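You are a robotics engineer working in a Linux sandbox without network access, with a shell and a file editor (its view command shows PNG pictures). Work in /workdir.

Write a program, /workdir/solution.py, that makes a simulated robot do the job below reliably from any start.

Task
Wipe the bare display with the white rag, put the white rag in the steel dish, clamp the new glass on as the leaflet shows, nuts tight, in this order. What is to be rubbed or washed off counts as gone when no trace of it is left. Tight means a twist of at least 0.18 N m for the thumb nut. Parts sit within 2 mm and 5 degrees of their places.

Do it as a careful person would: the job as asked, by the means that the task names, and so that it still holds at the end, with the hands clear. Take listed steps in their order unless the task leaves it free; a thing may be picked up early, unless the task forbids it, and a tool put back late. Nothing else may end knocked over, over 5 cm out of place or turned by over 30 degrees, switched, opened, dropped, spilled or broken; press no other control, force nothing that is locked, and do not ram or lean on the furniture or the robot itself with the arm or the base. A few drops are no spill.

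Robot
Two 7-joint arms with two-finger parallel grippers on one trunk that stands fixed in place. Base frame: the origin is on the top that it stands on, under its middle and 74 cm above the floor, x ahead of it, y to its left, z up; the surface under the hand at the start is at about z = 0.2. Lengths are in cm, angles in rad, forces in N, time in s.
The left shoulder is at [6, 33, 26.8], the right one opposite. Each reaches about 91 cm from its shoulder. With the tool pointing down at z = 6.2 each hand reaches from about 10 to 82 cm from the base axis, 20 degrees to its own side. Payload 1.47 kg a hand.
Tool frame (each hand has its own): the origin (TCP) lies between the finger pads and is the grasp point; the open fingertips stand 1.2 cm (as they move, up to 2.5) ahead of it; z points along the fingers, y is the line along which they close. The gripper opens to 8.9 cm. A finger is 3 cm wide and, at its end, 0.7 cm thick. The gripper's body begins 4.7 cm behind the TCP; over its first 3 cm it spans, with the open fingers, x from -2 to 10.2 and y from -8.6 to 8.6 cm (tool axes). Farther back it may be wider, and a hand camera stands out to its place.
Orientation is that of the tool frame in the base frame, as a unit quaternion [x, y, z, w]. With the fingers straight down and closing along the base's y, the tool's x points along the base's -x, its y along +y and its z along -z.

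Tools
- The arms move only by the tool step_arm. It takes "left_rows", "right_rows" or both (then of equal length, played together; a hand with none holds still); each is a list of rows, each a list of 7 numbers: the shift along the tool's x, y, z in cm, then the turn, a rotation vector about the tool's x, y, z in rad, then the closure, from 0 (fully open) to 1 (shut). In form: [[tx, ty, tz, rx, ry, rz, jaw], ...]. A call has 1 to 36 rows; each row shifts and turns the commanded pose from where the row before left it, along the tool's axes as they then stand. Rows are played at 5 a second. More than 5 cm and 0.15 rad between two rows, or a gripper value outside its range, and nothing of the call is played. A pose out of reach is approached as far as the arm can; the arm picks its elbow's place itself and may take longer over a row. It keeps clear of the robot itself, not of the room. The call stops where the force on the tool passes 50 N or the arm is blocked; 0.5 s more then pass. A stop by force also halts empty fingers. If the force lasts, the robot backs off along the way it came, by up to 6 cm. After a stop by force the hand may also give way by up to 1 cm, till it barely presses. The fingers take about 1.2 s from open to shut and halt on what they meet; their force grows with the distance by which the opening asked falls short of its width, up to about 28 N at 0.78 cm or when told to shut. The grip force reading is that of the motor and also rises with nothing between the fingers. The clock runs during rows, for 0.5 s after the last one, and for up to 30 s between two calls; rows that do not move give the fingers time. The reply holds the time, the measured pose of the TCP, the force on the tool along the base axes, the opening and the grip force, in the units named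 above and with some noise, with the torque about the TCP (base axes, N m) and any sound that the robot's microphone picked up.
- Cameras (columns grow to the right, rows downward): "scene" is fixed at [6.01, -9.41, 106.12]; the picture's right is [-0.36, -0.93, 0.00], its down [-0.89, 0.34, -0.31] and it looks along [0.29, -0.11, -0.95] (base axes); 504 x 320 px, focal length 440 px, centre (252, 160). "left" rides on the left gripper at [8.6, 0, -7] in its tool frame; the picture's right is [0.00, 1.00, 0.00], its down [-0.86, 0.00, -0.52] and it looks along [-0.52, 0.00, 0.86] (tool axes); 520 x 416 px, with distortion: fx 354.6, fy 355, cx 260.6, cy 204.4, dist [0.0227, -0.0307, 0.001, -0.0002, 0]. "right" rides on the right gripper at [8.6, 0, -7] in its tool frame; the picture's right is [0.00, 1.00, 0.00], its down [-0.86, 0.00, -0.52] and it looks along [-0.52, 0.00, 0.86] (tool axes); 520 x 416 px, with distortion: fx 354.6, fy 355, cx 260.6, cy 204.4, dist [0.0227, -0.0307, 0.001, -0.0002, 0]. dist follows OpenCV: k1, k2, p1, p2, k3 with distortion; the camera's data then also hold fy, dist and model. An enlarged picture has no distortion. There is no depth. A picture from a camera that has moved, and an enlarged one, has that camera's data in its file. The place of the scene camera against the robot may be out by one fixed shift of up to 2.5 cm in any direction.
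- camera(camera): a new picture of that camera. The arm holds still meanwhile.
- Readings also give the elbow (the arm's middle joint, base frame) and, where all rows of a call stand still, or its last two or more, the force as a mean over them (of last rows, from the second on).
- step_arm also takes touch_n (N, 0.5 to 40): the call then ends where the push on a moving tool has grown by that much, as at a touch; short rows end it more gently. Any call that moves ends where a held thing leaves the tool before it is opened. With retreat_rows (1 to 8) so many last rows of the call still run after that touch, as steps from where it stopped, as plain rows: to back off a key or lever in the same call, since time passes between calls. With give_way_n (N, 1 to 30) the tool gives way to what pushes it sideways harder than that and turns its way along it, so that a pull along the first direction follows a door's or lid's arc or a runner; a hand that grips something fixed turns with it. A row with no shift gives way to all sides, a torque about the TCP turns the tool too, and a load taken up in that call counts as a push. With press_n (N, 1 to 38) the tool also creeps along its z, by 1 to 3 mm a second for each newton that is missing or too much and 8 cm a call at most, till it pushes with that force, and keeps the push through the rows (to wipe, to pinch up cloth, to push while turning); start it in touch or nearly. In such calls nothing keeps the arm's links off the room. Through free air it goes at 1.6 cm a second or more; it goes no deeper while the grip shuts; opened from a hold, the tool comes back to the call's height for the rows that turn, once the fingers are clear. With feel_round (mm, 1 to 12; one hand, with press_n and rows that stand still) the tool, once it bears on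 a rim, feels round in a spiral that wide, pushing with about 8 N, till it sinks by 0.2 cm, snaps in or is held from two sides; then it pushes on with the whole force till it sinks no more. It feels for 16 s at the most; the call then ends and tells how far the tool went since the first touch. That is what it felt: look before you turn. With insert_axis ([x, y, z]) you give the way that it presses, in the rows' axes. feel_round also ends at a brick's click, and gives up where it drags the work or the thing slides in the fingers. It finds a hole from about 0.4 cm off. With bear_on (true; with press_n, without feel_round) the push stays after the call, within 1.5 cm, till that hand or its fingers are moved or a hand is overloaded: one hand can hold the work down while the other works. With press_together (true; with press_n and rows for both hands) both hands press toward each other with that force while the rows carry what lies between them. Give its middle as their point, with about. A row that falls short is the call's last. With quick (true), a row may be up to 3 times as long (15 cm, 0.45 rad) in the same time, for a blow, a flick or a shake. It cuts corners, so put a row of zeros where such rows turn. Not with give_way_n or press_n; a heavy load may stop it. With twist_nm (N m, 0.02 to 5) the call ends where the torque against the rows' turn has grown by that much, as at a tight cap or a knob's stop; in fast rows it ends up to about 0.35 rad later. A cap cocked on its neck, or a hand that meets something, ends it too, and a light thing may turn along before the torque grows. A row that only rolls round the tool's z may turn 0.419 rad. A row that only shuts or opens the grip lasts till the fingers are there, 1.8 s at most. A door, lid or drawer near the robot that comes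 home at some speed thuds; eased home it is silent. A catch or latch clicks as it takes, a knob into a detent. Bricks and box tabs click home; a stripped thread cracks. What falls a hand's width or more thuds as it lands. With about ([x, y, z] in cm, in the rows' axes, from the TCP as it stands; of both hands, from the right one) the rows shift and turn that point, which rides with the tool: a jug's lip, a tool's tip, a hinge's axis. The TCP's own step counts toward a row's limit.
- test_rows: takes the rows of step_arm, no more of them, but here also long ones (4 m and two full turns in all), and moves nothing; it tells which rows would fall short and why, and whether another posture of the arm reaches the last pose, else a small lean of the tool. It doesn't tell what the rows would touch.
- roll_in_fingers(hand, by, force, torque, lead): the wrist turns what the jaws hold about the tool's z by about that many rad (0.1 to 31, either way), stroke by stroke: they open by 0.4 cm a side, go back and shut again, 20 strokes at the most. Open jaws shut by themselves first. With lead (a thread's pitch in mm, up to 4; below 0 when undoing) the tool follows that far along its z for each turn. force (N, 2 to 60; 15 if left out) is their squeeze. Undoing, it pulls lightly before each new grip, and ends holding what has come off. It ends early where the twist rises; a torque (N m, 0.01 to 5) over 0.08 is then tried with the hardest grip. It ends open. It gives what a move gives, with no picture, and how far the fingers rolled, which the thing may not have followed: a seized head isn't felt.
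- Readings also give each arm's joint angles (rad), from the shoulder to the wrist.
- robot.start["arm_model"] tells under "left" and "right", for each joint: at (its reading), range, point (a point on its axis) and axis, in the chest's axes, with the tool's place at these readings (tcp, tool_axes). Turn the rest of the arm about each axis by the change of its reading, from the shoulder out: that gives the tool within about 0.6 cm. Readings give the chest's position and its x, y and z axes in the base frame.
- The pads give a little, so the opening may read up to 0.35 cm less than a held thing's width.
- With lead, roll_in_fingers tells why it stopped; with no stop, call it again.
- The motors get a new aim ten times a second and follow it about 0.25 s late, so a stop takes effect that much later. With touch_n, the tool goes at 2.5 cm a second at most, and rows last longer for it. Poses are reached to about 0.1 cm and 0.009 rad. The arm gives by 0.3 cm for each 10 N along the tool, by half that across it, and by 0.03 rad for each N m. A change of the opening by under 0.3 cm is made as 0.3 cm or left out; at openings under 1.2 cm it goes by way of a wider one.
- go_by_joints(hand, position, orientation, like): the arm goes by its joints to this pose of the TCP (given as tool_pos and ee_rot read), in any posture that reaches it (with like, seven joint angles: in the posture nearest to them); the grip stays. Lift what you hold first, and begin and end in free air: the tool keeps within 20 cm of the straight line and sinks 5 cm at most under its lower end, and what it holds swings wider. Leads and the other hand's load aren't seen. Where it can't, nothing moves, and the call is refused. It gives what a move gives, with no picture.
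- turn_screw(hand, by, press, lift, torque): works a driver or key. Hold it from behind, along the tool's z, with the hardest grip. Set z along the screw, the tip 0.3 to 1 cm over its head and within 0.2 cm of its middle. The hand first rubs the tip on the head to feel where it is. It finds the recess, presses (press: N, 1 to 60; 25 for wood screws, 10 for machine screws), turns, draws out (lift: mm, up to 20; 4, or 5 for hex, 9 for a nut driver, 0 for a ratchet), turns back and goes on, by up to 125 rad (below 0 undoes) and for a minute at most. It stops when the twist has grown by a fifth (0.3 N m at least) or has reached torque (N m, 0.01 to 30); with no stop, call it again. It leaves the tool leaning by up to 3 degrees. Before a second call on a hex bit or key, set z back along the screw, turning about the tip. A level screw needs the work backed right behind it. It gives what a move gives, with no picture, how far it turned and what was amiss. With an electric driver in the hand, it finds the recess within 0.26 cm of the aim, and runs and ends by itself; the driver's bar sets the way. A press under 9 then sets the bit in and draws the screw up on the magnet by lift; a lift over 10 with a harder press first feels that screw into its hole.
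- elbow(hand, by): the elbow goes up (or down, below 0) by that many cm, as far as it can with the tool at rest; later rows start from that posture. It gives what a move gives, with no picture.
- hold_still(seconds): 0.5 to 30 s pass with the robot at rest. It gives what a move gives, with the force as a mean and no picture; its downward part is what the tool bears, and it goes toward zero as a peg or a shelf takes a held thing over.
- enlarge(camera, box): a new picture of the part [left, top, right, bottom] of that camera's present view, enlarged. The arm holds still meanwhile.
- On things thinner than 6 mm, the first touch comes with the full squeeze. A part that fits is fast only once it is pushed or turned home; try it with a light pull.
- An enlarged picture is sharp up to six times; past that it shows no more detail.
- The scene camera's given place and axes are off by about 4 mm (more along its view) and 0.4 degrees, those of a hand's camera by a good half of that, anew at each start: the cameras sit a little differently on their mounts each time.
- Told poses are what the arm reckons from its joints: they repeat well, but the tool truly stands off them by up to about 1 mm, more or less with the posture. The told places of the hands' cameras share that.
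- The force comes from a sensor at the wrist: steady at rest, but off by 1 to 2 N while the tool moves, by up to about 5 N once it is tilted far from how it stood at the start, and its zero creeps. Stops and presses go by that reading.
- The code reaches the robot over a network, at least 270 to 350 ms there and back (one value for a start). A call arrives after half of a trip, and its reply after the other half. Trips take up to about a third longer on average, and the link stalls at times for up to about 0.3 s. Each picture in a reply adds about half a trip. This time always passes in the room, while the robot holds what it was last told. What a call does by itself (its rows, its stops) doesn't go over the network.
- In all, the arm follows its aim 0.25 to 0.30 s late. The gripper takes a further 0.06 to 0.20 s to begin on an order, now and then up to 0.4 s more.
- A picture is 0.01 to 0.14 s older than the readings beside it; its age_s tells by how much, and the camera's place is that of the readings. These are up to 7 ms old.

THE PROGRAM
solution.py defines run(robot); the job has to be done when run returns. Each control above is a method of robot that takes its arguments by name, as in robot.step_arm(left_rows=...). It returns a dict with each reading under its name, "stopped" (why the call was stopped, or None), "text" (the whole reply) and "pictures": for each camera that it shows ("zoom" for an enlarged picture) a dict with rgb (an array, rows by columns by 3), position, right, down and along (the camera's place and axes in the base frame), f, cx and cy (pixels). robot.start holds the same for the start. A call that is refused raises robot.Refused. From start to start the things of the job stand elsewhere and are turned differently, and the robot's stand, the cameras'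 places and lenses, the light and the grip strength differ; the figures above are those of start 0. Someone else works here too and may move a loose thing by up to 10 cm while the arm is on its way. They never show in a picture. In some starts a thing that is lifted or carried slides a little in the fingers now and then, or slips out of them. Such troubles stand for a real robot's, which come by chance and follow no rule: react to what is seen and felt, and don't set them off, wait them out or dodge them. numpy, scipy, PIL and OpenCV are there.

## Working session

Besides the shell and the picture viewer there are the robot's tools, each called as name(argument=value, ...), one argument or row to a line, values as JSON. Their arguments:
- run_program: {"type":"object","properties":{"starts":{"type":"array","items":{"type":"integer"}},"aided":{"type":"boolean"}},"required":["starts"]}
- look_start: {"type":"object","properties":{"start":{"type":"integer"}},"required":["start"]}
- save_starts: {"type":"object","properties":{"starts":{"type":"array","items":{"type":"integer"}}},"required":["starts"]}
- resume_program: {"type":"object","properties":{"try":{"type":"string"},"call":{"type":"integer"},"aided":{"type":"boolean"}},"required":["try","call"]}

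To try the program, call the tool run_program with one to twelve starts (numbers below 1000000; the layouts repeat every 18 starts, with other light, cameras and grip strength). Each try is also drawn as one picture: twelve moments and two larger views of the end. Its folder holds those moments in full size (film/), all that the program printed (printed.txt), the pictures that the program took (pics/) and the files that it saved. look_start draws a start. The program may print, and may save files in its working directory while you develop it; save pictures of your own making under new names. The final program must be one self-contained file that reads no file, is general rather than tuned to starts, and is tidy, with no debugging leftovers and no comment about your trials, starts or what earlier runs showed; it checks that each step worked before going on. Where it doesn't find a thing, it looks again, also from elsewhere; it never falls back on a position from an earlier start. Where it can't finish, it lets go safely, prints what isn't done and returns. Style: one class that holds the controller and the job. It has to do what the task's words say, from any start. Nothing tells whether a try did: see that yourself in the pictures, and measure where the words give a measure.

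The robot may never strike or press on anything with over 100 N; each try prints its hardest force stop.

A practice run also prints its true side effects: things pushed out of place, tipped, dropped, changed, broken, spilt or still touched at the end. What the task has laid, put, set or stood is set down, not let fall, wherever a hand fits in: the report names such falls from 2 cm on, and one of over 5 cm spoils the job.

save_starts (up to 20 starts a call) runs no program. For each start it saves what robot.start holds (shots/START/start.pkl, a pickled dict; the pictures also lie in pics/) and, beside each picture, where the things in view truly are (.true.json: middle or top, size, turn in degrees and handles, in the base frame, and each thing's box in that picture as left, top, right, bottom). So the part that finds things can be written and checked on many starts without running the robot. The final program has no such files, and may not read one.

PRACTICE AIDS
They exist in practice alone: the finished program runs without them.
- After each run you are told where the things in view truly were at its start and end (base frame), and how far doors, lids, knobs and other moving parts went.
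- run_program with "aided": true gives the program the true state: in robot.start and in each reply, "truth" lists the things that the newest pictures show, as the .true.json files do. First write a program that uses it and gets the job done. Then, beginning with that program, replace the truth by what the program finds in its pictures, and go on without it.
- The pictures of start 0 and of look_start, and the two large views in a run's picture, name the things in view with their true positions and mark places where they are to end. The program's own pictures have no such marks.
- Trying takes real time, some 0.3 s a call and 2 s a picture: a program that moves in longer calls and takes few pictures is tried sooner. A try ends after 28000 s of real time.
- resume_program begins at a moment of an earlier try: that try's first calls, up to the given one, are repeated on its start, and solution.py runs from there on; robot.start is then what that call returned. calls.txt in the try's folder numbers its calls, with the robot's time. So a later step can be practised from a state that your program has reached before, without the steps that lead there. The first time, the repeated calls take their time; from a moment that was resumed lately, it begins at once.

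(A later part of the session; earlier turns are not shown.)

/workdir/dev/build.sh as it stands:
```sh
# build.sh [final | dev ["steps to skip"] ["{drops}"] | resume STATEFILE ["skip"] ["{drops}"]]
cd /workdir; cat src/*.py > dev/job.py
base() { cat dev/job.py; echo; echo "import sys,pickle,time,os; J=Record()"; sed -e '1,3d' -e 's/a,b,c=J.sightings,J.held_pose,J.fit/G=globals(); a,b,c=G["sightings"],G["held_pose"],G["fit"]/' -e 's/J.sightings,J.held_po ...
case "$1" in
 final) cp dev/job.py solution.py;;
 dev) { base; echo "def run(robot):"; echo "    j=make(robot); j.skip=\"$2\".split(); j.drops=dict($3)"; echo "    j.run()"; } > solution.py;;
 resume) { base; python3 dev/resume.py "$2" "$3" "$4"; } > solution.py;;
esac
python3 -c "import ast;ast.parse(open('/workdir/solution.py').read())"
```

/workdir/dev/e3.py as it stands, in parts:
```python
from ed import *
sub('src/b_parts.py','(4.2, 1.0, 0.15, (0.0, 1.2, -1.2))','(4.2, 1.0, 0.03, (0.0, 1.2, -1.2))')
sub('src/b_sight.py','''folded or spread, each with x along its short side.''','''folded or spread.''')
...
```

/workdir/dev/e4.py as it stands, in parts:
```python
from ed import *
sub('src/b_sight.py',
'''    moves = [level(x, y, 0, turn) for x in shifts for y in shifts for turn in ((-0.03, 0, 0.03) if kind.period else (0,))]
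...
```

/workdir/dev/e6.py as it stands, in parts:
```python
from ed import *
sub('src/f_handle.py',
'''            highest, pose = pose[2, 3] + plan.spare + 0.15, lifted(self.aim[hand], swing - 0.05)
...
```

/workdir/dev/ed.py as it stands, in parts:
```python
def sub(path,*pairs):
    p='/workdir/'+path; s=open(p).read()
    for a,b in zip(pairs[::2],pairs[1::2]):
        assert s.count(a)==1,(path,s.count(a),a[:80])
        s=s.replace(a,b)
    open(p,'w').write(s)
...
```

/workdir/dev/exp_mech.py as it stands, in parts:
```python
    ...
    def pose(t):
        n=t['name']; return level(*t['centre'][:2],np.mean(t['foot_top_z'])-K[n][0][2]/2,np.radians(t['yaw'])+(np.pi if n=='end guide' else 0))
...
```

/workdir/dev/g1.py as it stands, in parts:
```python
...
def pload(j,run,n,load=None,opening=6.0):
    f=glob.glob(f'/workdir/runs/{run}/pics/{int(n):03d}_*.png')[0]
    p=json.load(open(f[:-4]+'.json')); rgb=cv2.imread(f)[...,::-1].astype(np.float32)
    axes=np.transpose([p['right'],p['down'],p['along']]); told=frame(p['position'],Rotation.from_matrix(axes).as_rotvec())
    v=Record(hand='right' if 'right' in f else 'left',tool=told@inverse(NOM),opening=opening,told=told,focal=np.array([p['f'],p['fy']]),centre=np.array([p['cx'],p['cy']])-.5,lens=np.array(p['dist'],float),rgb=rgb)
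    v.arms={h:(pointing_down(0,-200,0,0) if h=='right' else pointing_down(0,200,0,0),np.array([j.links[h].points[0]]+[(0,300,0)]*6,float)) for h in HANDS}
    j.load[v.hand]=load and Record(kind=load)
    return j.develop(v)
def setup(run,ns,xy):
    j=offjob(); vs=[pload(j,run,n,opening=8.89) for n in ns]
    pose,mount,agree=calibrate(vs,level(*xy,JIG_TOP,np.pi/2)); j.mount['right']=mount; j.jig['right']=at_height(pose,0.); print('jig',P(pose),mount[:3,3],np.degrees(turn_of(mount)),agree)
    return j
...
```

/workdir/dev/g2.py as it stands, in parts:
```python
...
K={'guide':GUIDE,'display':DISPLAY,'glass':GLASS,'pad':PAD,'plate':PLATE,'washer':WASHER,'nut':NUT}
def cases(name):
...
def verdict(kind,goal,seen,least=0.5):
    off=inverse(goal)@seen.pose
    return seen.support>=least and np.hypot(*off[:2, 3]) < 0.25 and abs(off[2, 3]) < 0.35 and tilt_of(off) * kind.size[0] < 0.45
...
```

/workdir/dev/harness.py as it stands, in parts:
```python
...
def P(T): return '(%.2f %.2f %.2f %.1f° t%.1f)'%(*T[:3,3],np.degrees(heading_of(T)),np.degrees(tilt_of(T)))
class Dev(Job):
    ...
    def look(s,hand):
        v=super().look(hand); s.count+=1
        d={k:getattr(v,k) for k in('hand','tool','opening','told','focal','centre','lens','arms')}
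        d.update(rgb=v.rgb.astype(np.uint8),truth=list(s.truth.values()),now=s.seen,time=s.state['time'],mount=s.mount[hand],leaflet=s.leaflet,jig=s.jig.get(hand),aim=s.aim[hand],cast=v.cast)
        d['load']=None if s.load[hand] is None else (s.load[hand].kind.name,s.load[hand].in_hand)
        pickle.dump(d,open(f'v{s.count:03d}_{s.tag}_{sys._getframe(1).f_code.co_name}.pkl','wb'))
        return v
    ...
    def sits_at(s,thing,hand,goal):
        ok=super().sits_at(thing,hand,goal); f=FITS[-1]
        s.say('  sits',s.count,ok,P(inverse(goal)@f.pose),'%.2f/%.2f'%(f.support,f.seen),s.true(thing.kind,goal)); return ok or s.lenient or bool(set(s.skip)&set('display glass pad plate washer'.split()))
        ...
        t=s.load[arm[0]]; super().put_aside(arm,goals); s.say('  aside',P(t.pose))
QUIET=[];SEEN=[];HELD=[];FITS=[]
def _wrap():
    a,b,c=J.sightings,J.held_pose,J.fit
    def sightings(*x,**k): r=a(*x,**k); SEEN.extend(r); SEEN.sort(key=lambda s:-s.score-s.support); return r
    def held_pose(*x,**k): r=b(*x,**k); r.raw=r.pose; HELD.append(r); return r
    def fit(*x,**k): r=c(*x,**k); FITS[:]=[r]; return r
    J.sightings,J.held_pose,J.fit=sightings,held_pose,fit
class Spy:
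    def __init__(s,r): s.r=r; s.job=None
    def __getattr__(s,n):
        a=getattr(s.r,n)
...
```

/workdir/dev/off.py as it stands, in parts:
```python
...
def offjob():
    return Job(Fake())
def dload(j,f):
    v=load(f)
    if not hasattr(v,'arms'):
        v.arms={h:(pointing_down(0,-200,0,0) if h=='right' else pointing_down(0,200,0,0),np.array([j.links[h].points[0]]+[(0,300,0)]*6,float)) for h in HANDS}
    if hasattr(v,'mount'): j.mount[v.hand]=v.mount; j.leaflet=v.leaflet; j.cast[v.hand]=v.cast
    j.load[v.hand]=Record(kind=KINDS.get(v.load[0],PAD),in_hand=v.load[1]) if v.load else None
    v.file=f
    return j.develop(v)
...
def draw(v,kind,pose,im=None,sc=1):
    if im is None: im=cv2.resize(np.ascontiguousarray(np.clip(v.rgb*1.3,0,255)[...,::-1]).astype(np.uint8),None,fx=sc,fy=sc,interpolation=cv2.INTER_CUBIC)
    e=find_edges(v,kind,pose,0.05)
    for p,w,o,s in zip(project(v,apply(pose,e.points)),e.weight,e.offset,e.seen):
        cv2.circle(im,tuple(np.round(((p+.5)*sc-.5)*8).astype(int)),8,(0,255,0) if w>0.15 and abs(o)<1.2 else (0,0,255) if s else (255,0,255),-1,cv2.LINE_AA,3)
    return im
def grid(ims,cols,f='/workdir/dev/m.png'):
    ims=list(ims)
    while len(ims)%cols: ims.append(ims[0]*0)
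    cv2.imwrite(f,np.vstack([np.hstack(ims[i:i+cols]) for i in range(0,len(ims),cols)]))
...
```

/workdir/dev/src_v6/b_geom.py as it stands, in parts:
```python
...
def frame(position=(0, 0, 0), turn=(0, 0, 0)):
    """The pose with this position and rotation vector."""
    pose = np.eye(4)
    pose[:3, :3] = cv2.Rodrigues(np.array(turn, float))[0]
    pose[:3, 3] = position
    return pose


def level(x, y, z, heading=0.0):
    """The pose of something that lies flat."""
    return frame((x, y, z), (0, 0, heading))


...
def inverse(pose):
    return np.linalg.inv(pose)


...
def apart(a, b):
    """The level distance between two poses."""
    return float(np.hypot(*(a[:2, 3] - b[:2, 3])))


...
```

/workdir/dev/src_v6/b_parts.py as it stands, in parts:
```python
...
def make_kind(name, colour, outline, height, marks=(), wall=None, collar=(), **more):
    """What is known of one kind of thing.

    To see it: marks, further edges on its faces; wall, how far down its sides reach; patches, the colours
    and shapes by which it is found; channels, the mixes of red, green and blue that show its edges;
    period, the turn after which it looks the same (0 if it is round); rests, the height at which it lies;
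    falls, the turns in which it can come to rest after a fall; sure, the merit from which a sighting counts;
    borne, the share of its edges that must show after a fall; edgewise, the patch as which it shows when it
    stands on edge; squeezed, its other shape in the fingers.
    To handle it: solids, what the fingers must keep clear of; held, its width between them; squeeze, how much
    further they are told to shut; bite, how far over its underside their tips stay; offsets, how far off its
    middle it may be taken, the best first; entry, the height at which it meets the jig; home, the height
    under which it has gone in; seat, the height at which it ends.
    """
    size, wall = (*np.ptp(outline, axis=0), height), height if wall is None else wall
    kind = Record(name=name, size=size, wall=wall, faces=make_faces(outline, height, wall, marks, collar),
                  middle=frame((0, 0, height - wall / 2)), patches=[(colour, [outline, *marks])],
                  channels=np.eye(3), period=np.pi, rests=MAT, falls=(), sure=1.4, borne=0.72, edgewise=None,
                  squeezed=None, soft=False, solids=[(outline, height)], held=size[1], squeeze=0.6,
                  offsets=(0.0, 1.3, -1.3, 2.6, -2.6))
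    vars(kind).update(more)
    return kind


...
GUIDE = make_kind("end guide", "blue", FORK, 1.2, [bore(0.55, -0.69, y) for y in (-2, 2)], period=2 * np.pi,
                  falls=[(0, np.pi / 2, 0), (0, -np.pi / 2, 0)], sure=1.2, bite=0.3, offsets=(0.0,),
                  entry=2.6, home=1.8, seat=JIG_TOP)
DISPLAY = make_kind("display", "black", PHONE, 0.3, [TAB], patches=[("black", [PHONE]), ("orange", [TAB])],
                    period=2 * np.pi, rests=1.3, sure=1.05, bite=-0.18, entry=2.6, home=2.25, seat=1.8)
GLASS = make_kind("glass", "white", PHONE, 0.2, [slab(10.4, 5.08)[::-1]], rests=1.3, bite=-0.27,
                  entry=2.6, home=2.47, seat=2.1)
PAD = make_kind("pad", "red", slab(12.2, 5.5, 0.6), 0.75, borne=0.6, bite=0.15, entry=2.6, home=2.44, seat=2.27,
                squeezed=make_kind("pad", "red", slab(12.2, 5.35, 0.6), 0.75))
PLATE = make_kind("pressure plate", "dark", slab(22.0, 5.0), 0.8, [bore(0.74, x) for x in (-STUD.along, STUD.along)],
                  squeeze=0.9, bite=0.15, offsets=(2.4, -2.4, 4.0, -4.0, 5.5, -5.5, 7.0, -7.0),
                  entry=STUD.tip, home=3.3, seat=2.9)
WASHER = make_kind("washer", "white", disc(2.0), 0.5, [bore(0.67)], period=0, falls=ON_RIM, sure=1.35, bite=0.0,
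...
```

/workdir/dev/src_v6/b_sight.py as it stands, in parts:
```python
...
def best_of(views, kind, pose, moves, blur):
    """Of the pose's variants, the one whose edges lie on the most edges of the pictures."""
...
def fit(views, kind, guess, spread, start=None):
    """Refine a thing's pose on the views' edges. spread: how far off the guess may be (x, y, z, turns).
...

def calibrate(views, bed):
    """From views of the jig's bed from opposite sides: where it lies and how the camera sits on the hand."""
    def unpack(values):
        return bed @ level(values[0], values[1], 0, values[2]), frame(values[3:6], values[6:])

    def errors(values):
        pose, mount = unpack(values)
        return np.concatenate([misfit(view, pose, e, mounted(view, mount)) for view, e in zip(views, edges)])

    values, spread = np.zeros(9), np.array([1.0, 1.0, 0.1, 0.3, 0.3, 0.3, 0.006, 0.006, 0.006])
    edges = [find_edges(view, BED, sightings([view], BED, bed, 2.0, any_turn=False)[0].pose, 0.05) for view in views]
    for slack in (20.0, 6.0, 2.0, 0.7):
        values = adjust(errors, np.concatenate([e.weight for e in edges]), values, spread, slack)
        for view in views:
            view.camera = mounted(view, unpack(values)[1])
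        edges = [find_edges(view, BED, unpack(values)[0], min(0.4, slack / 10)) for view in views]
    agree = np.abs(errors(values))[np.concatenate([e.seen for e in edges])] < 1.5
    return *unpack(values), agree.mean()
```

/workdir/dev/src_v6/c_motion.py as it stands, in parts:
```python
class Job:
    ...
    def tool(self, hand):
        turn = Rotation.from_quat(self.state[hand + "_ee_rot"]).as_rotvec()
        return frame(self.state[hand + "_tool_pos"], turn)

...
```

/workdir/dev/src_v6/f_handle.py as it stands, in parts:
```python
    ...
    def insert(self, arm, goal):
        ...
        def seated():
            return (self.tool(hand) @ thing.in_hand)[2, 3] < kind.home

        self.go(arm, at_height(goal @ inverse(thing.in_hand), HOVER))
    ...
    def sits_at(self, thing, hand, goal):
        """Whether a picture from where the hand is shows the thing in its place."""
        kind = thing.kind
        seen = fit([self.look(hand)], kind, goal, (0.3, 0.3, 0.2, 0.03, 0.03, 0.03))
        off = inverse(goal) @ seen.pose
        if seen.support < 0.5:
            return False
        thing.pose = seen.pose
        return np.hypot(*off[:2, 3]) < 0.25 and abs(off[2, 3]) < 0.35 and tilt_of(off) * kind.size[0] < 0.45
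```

```bash
cd /workdir/dev; cat > e43.py <<'EOF'
from ed import *
sub('src/b_sight.py','''def calibrate(views, bed):''','''def seating(view, kind, goal):
    """How a part lies at its place on the jig: gone in or, if it is a long one, with either end up on a rim."""
    accounts, rise = [(fit([view], kind, goal, (0.3, 0.3, 0.2, 0.03, 0.03, 0.03)), 0.0)], min(kind.entry - kind.seat, 1)
    shifts = list(itertools.product(np.arange(0, 1.21, 0.1), np.arange(-0.4, 0.41, 0.1), np.arange(-2, 3) * 0.02))
    for end in (1, -1) if kind.period else ():
        raised = frame((0, 0, rise / 2), (0, -end * rise / kind.size[0], 0))
        guess = best_of([view], kind, goal, [level(end * x, y, 0, turn) @ raised for x, y, turn in shifts], 0.05)
        accounts.append((fit([view], kind, guess, (0.2, 0.2, 0.05, 0.02, 0.01, 0.03)), 0.02))
    return max(accounts, key=lambda account: account[0].support + account[1])[0]


def calibrate(views, bed):''')
sub('src/f_handle.py','''        seen = fit([self.look(hand)], kind, goal, (0.3, 0.3, 0.2, 0.03, 0.03, 0.03))
        off = inverse(goal) @ seen.pose
        if seen.support < 0.5:''','''        seen = seating(self.look(hand), kind, goal)
        off = inverse(goal) @ seen.pose
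        if seen.support < kind.shown:''',
'''            return (self.tool(hand) @ thing.in_hand)[2, 3] < kind.home
''','''            pose = self.tool(hand) @ thing.in_hand
            return pose[2, 3] < kind.home and apart(pose, goal) < 0.45
''')
sub('src/b_parts.py','''    borne, the share of its edges that must show after a fall; edgewise, the patch as which it shows when it
    stands on edge; squeezed, its other shape in the fingers.''','''    borne and shown, the shares of its edges that must show after a fall and in its seat; edgewise, the patch
    as which it shows when it stands on edge; squeezed, its other shape in the fingers.''',
'''sure=1.4, borne=0.72, edgewise=None,
                  squeezed=None, soft=False,''','''sure=1.4, borne=0.72, shown=0.5,
                  edgewise=None, squeezed=None, soft=False,''',
'''solids=[(outline, height)], held=size[1], squeeze=0.6,
''','''solids=[(outline, height)], held=size[1], squeeze=0.6,
''',
'''sure=1.2, bite=0.3, offsets=(0.0,),''','''sure=1.2, shown=0.7, bite=0.3, offsets=(0.0,),''',
'''sure=1.05, bite=-0.18, entry=2.6, home=2.25,''','''sure=1.05, shown=0.65, bite=-0.18, entry=2.6, home=2.05,''',
'''rests=1.3, bite=-0.27,
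                  entry=2.6''','''rests=1.3, shown=0.75, bite=-0.27,
                  entry=2.6''',
'''borne=0.6, bite=0.15, entry=2.6, home=2.44, seat=2.27,
                squeezed=''','''borne=0.6, shown=0.75, bite=0.15,
                entry=2.6, home=2.38, seat=2.27, squeezed=''',
'home=3.3, seat=2.9','home=3.2, seat=2.9')
sub('dev/harness.py','''        ok=super().sits_at(thing,hand,goal); f=FITS[-1]''','''        ok=super().sits_at(thing,hand,goal); f=SEATS[-1]''',
'''QUIET=[];SEEN=[];HELD=[];FITS=[]''','''QUIET=[];SEEN=[];HELD=[];FITS=[];SEATS=[]''',
'''    J.sightings,J.held_pose,J.fit=sightings,held_pose,fit''','''    J.sightings,J.held_pose,J.fit=sightings,held_pose,fit
    H=vars(J) if hasattr(J,'seating') else globals(); d=H['seating']
    def seating(*x,**k): r=d(*x,**k); SEATS[:]=[r]; return r
    H['seating']=seating''')
EOF
python3 e43.py; cd ..; sh dev/build.sh; awk 'length>120{print FILENAME": "FNR}' src/*.py; cat > dev/g3.py <<'EOF'
from g2 import *
for name in sys.argv[1:]:
    kind=K[name]; C=cases(name); n=0; t0=time.time()
    if name=='glass':
        import g1; j=g1.setup('042_start557',(21,23,26,28),(28,-25)); C.append((g1.pload(j,'042_start557',167,None,6.7),j.jig['right']@level(0,0,GLASS.seat),True,'557',''))
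    S=[]
    for v,goal,bad,f,t in C:
        a=seating(v,kind,goal); ok=verdict(kind,goal,a,kind.shown)
        if bad or not ok: print(name,f,'BAD' if bad else 'ok ',t,'| %.2f'%a.support,'accepted' if ok else 'REJECTED',P(inverse(goal)@a.pose),flush=True)
        else: S.append(a.support)
    print(name,len(C),np.percentile(S,[0,2,10,50]),'%.1fs each'%((time.time()-t0)/len(C)),flush=True)
EOF
cd dev; (python3 g3.py display glass pad > g3a.txt 2>&1 &); python3 g3.py plate guide washer > g3b.txt 2>&1; sleep 20; cat g3a.txt g3b.txt
```

```text
display 024_start177/v032 BAD [28.1, -20.0] [1.8, 2.1] t0 | 0.84 accepted (-0.12 0.03 -0.01 0.1° t0.5)
display 026_start311/v023 BAD [28.0, -20.1] [1.8, 2.9] t4 | 0.87 REJECTED (0.05 0.08 0.36 0.0° t3.7)
display 026_start313/v048 BAD [27.9, -15.4] [1.8, 2.9] t4 | 0.86 REJECTED (0.32 -0.10 0.40 -0.6° t3.7)
display 036_start451/v044 BAD [28.1, -20.0] [1.6, 3.8] t19 | 0.70 accepted (0.00 0.01 -0.05 0.9° t0.5)
display 85 [0.75 0.75 0.78 0.82] 0.1s each
plate 024_start177/v044 BAD [28.1, -20.0] [2.9, 3.7] t0 | 0.83 accepted (0.04 -0.04 0.05 0.0° t0.2)
plate 028_start421/v075 BAD [28.0, -15.1] [2.6, 3.5] t180 | 0.82 REJECTED (0.14 -0.03 0.19 0.2° t1.8)
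plate 028_start424/v070 BAD [28.0, -20.1] [2.6, 3.5] t0 | 0.88 accepted (-0.10 0.00 -0.27 -0.4° t0.3)
plate 028_start428/v052 BAD [23.0, -15.0] [2.7, 4.5] t2 | 0.88 REJECTED (0.12 -0.07 0.47 0.0° t2.0)
plate 038_start465/v068 BAD [28.0, -20.0] [2.6, 3.5] t0 | 0.80 accepted (0.10 -0.02 -0.24 0.1° t0.6)
plate 038_start466/v052 BAD [27.9, -15.0] [2.7, 4.5] t2 | 0.74 REJECTED (-0.08 0.10 0.19 -0.1° t1.7)
plate 038_start469/v044 BAD [28.0, -20.0] [2.7, 4.4] t3 | 0.68 accepted (0.21 0.05 0.15 -0.0° t0.9)
plate 038_start470/v069 BAD [28.1, -20.0] [2.7, 4.5] t3 | 0.77 REJECTED (-0.03 -0.02 0.22 0.2° t2.2)
plate 77 [0.63 0.67 0.74 0.84] 0.1s each
guide 024_start177/v028 BAD [28.0, -26.5] [1.4, 2.6] t0 | 0.95 accepted (-0.05 0.08 0.05 0.7° t0.5)
guide 038_start469/v016 BAD [28.0, -26.6] [1.4, 2.6] t0 | 0.89 accepted (-0.09 -0.05 -0.00 -0.1° t0.5)
guide 88 [0.87 0.88 0.91 0.95] 0.1s each
washer 025_start177/v006 BAD [28.1, -29.5] [3.7, 4.2] t0 | 0.92 accepted (-0.04 -0.05 0.07 -0.0° t0.3)
washer 025_start177/v010 BAD [28.0, -10.4] [3.7, 4.2] t0 | 0.90 accepted (0.13 0.01 0.00 -0.0° t0.1)
washer 026_start306/v036 BAD [28.0, -34.6] [3.5, 4.1] t3 | 0.81 accepted (0.03 -0.02 -0.03 0.0° t0.4)
washer 027_start405/v046 BAD [27.9, -34.5] [3.7, 4.2] t0 | 0.88 accepted (0.02 0.05 0.02 -0.0° t0.3)
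washer 028_start421/v079 BAD [28.0, -24.5] [3.4, 3.9] t0 | 0.52 accepted (-0.10 0.03 -0.01 -0.0° t0.2)
washer 028_start424/v078 BAD [28.0, -29.5] [3.4, 3.9] t0 | 0.85 accepted (0.13 -0.02 -0.08 0.0° t0.1)
washer 028_start430/v056 BAD [28.0, -24.6] [1.4, 1.9] t0 | 0.27 REJECTED (-0.04 -0.01 0.01 -0.0° t0.1)
washer 028_start430/v065 BAD [28.0, -5.4] [1.4, 1.9] t0 | 0.25 REJECTED (-0.03 -0.01 -0.00 0.0° t0.1)
washer 038_start465/v072 BAD [28.0, -29.6] [3.4, 3.9] t0 | 0.83 accepted (0.11 -0.02 -0.09 0.0° t0.1)
washer 039_start465/v024 BAD [27.9, -29.6] [1.4, 1.9] t180 | 0.42 REJECTED (0.02 0.03 0.00 -0.0° t0.0)
washer 039_start465/v031 BAD [28.0, -10.4] [1.4, 1.9] t0 | 0.42 REJECTED (-0.04 -0.03 -0.01 0.0° t0.1)
washer 039_start466/v022 BAD [28.0, -24.6] [1.4, 1.9] t0 | 0.33 REJECTED (-0.05 0.01 0.03 -0.0° t0.1)
washer 039_start466/v076 BAD [28.0, -5.4] [1.4, 1.9] t0 | 0.40 REJECTED (-0.00 -0.04 -0.01 -0.0° t0.1)
washer 039_start467/v021 BAD [28.0, -34.6] [1.4, 1.9] t0 | 0.35 REJECTED (0.01 0.03 0.00 0.0° t0.1)
washer 039_start467/v028 BAD [28.0, -15.4] [1.4, 1.9] t0 | 0.42 REJECTED (-0.01 0.05 -0.02 0.0° t0.1)
washer 039_start468/v021 BAD [28.0, -34.7] [1.4, 1.9] t0 | 0.25 REJECTED (-0.01 -0.02 0.00 0.0° t0.0)
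washer 039_start468/v028 BAD [28.0, -15.4] [1.4, 1.9] t0 | 0.50 accepted (0.02 -0.05 0.00 0.0° t0.2)
washer 039_start469/v026 BAD [27.9, -29.6] [1.4, 1.9] t0 | 0.38 REJECTED (0.08 -0.02 -0.03 -0.0° t0.1)
washer 039_start469/v033 BAD [28.0, -10.4] [1.4, 1.9] t0 | 0.31 REJECTED (-0.03 0.05 0.01 0.0° t0.0)
washer 039_start470/v025 BAD [28.0, -29.6] [1.4, 1.9] t0 | 0.35 REJECTED (0.01 0.03 -0.01 0.0° t0.1)
washer 039_start470/v032 BAD [28.0, -10.4] [1.4, 1.9] t0 | 0.40 REJECTED (-0.04 0.00 0.01 -0.0° t0.1)
washer 039_start471/v022 BAD [28.0, -29.5] [1.4, 1.9] t0 | 0.25 REJECTED (-0.03 0.02 0.02 -0.0° t0.1)
washer 039_start472/v023 BAD [28.0, -34.6] [1.4, 1.9] t180 | 0.35 REJECTED (-0.02 -0.01 0.01 -0.0° t0.0)
washer 039_start472/v030 BAD [28.0, -15.4] [1.4, 1.9] t0 | 0.33 REJECTED (-0.01 0.01 -0.01 0.0° t0.1)
washer 039_start473/v025 BAD [27.9, -29.6] [1.4, 1.9] t0 | 0.35 REJECTED (0.02 -0.04 -0.01 0.0° t0.1)
washer 039_start473/v034 BAD [28.0, -10.4] [1.4, 1.9] t0 | 0.38 REJECTED (0.03 0.02 -0.00 0.0° t0.1)
washer 039_start474/v042 BAD [23.0, -15.5] [1.4, 1.9] t0 | 0.42 REJECTED (0.06 -0.02 -0.04 -0.0° t0.0)
washer 039_start475/v024 BAD [28.0, -24.7] [1.4, 1.9] t0 | 0.27 REJECTED (-0.00 -0.03 0.00 -0.0° t0.1)
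washer 039_start475/v033 BAD [28.1, -5.4] [1.4, 1.9] t0 | 0.44 REJECTED (-0.02 -0.02 0.01 -0.0° t0.1)
washer 039_start476/v025 BAD [28.0, -29.6] [1.4, 1.9] t0 | 0.19 REJECTED (0.05 -0.02 -0.02 -0.0° t0.1)
washer 039_start476/v037 BAD [28.0, -10.4] [1.4, 1.9] t180 | 0.29 REJECTED (0.01 -0.03 -0.00 0.0° t0.1)
washer 164 [0.73 0.79 0.81 0.88] 0.0s each
```

```bash
cd /workdir/dev; sleep 15; cat g3a.txt | tail -n +6; cat > g4.py <<'EOF'
from g2 import *
ims=[]
for name,key in (('display','036_start451/v044'),('plate','038_start469/v044')):
    kind=K[name]; j=offjob(); f=glob.glob('/workdir/runs/'+key+'*')[0]; v=dload(j,f); goal=v.jig@level(0,0,kind.seat,np.pi*(name=='display'))
    a=seating(v,kind,goal); ims.append(draw(v,kind,a.pose,sc=2)); print(f,[t for t in v.now if t['name'] in(NAMES[kind.name],'end guide','silicone pad','cover glass')])
grid(ims,2)
EOF
python3 g4.py; grep -n "sits\|FELT\|== \|Mishap" ../runs/036_start451/log.txt | head -40
```

```text
/workdir/runs/036_start451/v044_display_sits_at.pkl [{'name': 'bare display', 'centre': [28.1, -20.0, 2.7], 'size': [12.4, 5.7, 0.3], 'yaw': -89.0, 'tilt': 19, 'foot_top_z': [1.6, 3.8]}, {'name': 'end guide', 'centre': [28.0, -26.5, 2.0], 'size': [3.2, 6.8, 1.2], 'yaw': -91.0, 'tilt': 0, 'foot_top_z': [1.4, 2.6]}, {'name': 'cover glass', 'centre': [29.2, 15.1, 1.4], 'size': [12.4, 5.7, 0.2], 'yaw': -7.0, 'tilt': 0, 'foot_top_z': [1.3, 1.5]}, {'name': 'silicone pad', 'centre': [44.2, -38.4, 0.6], 'size': [12.2, 5.5, 0.7], 'yaw': -108.0, 'tilt': 0, 'foot_top_z': [0.2, 0.9]}]
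/workdir/runs/038_start469/v044_plate_sits_at.pkl [{'name': 'end guide', 'centre': [28.0, -26.6, 2.0], 'size': [3.2, 6.8, 1.2], 'yaw': -90.0, 'tilt': 0, 'foot_top_z': [1.4, 2.6]}, {'name': 'cover glass', 'centre': [28.0, -21.2, 2.4], 'size': [12.4, 5.7, 0.2], 'yaw': -91.0, 'tilt': 3, 'foot_top_z': [2.1, 2.8]}, {'name': 'silicone pad', 'centre': [28.0, -20.7, 2.8], 'size': [12.2, 5.5, 0.7], 'yaw': -91.0, 'tilt': 3, 'foot_top_z': [2.2, 3.4]}, {'name': 'pressure plate', 'centre': [28.0, -20.0, 3.5], 'size': [22.0, 5.0, 0.8], 'yaw': -90.0, 'tilt': 3, 'foot_top_z': [2.7, 4.4]}]
1:[   0.0|    0] == survey #0
15:[  29.8|   62] == measure_jig #1
17:[  51.9|   87] == measure_jig #2
19:[  76.2|  116] == wipe_display #3
25:Mishap: the rag slipped out of the fingers.
27:Mishap: the rag is out of reach.
29:Mishap: the rag is out of reach.
31:Mishap: the rag is out of reach.
33:Mishap: the rag is out of reach.
35:Mishap: the rag is out of reach.
37:[ 209.9|  388] == stow_rag #4
39:Mishap: the rag is out of reach.
44:Mishap: the fingers met something at the rag.
46:Mishap: the rag is out of reach.
48:Mishap: the rag is out of reach.
50:Mishap: the rag is out of reach.
52:Mishap: the rag is out of reach.
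54:[ 353.9|  643] == place_on_jig guide #5
61:[ 399.9|  717]   sits 40 True (-0.05 -0.00 0.02 0.1° t0.3) 0.99/1.00 TRUE [28.0, -26.6] [1.4, 2.6] y-90.0 t0
62:[ 399.9|  717] == place_on_jig display #6
69:[ 440.8|  872]    FELT {'the right tool went since the first touch': [-0.2, 0.22, -0.19]}
70:[ 444.6|  882]   sits 44 True (0.00 0.01 -0.05 0.9° t0.5) 0.70/1.00 TRUE [28.1, -20.0] [1.6, 3.8] y-89.0 t19
71:[ 444.6|  882] == place_on_jig glass #7
79:[ 479.1|  940]    FELT {'the right tool went since the first touch': [-0.04, -0.04, -0.2]}
80:[ 482.1|  946]   sits 48 True (-0.09 -0.01 -0.01 -0.0° t0.1) 1.00/1.00 TRUE [28.0, -20.1] [2.1, 2.3] y-90.0 t0
81:[ 482.1|  946] == place_on_jig pad #8
88:[ 512.4|  999]   sits 52 True (-0.05 0.02 0.01 -0.3° t0.1) 0.95/1.00 TRUE [28.0, -20.1] [2.3, 3.0] y-90.0 t0
89:[ 512.4|  999] == place_on_jig plate #9
98:[ 544.8| 1055]    FELT {'the right tool went since the first touch': [0.1, -0.2, -0.65]}
99:[ 547.6| 1061]   sits 56 True (-0.15 -0.06 0.06 -0.2° t0.5) 0.86/0.66 TRUE [28.1, -20.1] [2.9, 3.7] y-90.0 t0
100:[ 547.6| 1061] == place_on_jig washer #10
108:[ 595.0| 1175]    FELT {'the right tool went since the first touch': [0.02, -0.37, -0.27]}
109:[ 599.1| 1191]   sits 60 True (0.07 -0.02 0.10 0.0° t0.3) 0.79/1.00 TRUE [28.0, -29.6] [3.7, 4.2] y114.0 t0
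110:[ 599.1| 1191] == place_on_jig washer #11
118:[ 632.1| 1247]   sits 64 True (0.03 -0.00 0.15 -0.0° t0.3) 0.75/1.00 TRUE [28.0, -10.5] [3.7, 4.2] y175.0 t0
119:[ 632.1| 1247] == place_on_jig nut #12
126:[ 658.8| 1289]   sits 68 True (0.02 0.02 0.07 -0.0° t0.2) 1.00/1.00 TRUE [28.0, -29.6] [4.8, 6.2] y-152.0 t0
127:[ 658.8| 1289] == place_on_jig nut #13
134:[ 687.5| 1332]   sits 72 True (0.04 0.00 0.13 -0.0° t0.2) 0.94/1.00 TRUE [28.0, -10.4] [4.8, 6.2] y113.0 t0
135:[ 687.5| 1332] == turn_nut nut #14
```

View /workdir/dev/m.png

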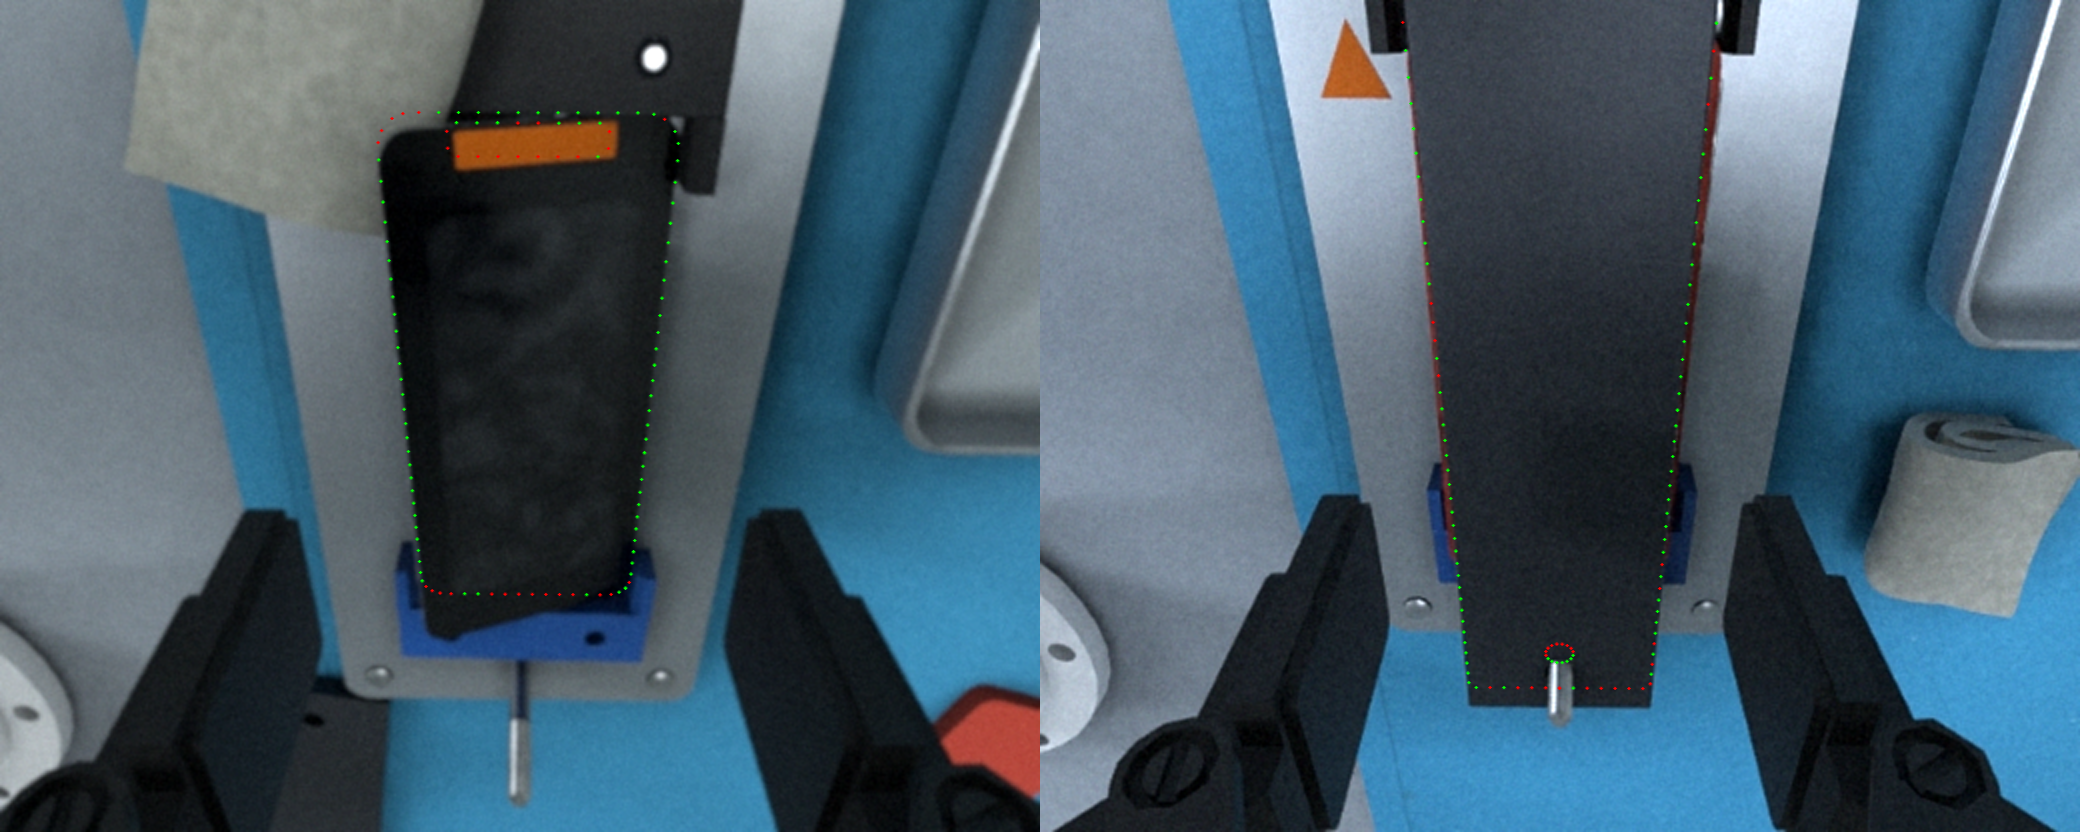

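```bash
cd /workdir/dev; cat g3a.txt; pgrep -af g3.py; python3 g3.py glass pad 2>&1 | tail -30
```

```text
display 024_start177/v032 BAD [28.1, -20.0] [1.8, 2.1] t0 | 0.84 accepted (-0.12 0.03 -0.01 0.1° t0.5)
display 026_start311/v023 BAD [28.0, -20.1] [1.8, 2.9] t4 | 0.87 REJECTED (0.05 0.08 0.36 0.0° t3.7)
display 026_start313/v048 BAD [27.9, -15.4] [1.8, 2.9] t4 | 0.86 REJECTED (0.32 -0.10 0.40 -0.6° t3.7)
display 036_start451/v044 BAD [28.1, -20.0] [1.6, 3.8] t19 | 0.70 accepted (0.00 0.01 -0.05 0.9° t0.5)
display 85 [0.75 0.75 0.78 0.82] 0.1s each
jig (27.93 -24.99 1.40 90.2° t0.0) [ 0.09 -0.17 -0.08] [0.08 0.05 0.06] 0.9625
glass 024_start177/v036 BAD [28.1, -20.0] [2.1, 2.3] t0 | 0.93 accepted (0.06 -0.05 -0.03 0.3° t0.5)
glass 027_start408/v036 BAD [27.9, -15.1] [2.1, 2.8] t2 | 0.98 REJECTED (-0.02 0.13 0.19 -1.3° t2.3)
glass 028_start421/v055 BAD [27.9, -15.0] [1.8, 2.0] t0 | 0.91 accepted (0.02 0.06 -0.32 -0.6° t0.1)
glass 028_start424/v058 BAD [28.0, -20.0] [1.8, 2.0] t0 | 0.94 accepted (-0.03 -0.05 -0.27 0.3° t0.1)
glass 028_start425/v042 BAD [28.0, -20.0] [2.1, 2.8] t2 | 1.00 REJECTED (-0.00 0.02 0.25 -0.1° t2.2)
glass 028_start427/v032 BAD [23.0, -20.1] [2.1, 2.8] t2 | 1.00 REJECTED (-0.14 -0.02 0.23 0.3° t2.3)
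glass 038_start469/v036 BAD [28.0, -20.2] [2.1, 2.8] t2 | 0.93 REJECTED (-0.19 0.05 0.23 -0.8° t2.3)
glass 557 BAD  | 1.00 REJECTED (0.44 0.12 0.24 0.3° t2.7)
glass 80 [0.91 0.92 0.93 0.99] 0.1s each
pad 022_start122/v045 BAD [23.1, -15.3] [2.2, 3.3] t2 | 1.00 REJECTED (-0.28 -0.08 0.15 -0.0° t1.7)
pad 024_start177/v040 BAD [28.1, -20.0] [2.2, 3.0] t0 | 1.00 accepted (0.07 -0.09 -0.00 0.1° t0.4)
pad 026_start309/v038 BAD [28.2, -19.5] [2.2, 3.3] t2 | 0.91 REJECTED (0.50 -0.21 0.14 -1.6° t1.9)
pad 028_start421/v065 BAD [28.1, -15.0] [2.0, 2.7] t0 | 1.00 accepted (0.06 -0.04 -0.27 0.2° t0.1)
pad 028_start424/v066 BAD [28.1, -20.0] [2.0, 2.7] t0 | 0.98 accepted (0.03 -0.08 -0.34 -0.0° t0.3)
pad 038_start465/v064 BAD [28.1, -20.0] [1.8, 2.5] t0 | 0.72 REJECTED (0.04 -0.08 -0.33 -0.0° t0.8)
pad 038_start469/v040 BAD [28.0, -20.7] [2.2, 3.5] t3 | 0.98 REJECTED (-0.87 0.04 0.19 -0.6° t1.9)
pad 80 [0.9  0.91 0.91 0.97] 0.1s each
```

```bash
cd /workdir; sh dev/build.sh dev "wipe_display stow_rag turn_nut secure_nut"; tail -3 solution.py
```

```text
def run(robot):
    j=make(robot); j.skip="wipe_display stow_rag turn_nut secure_nut".split(); j.drops=dict()
    j.run()
```

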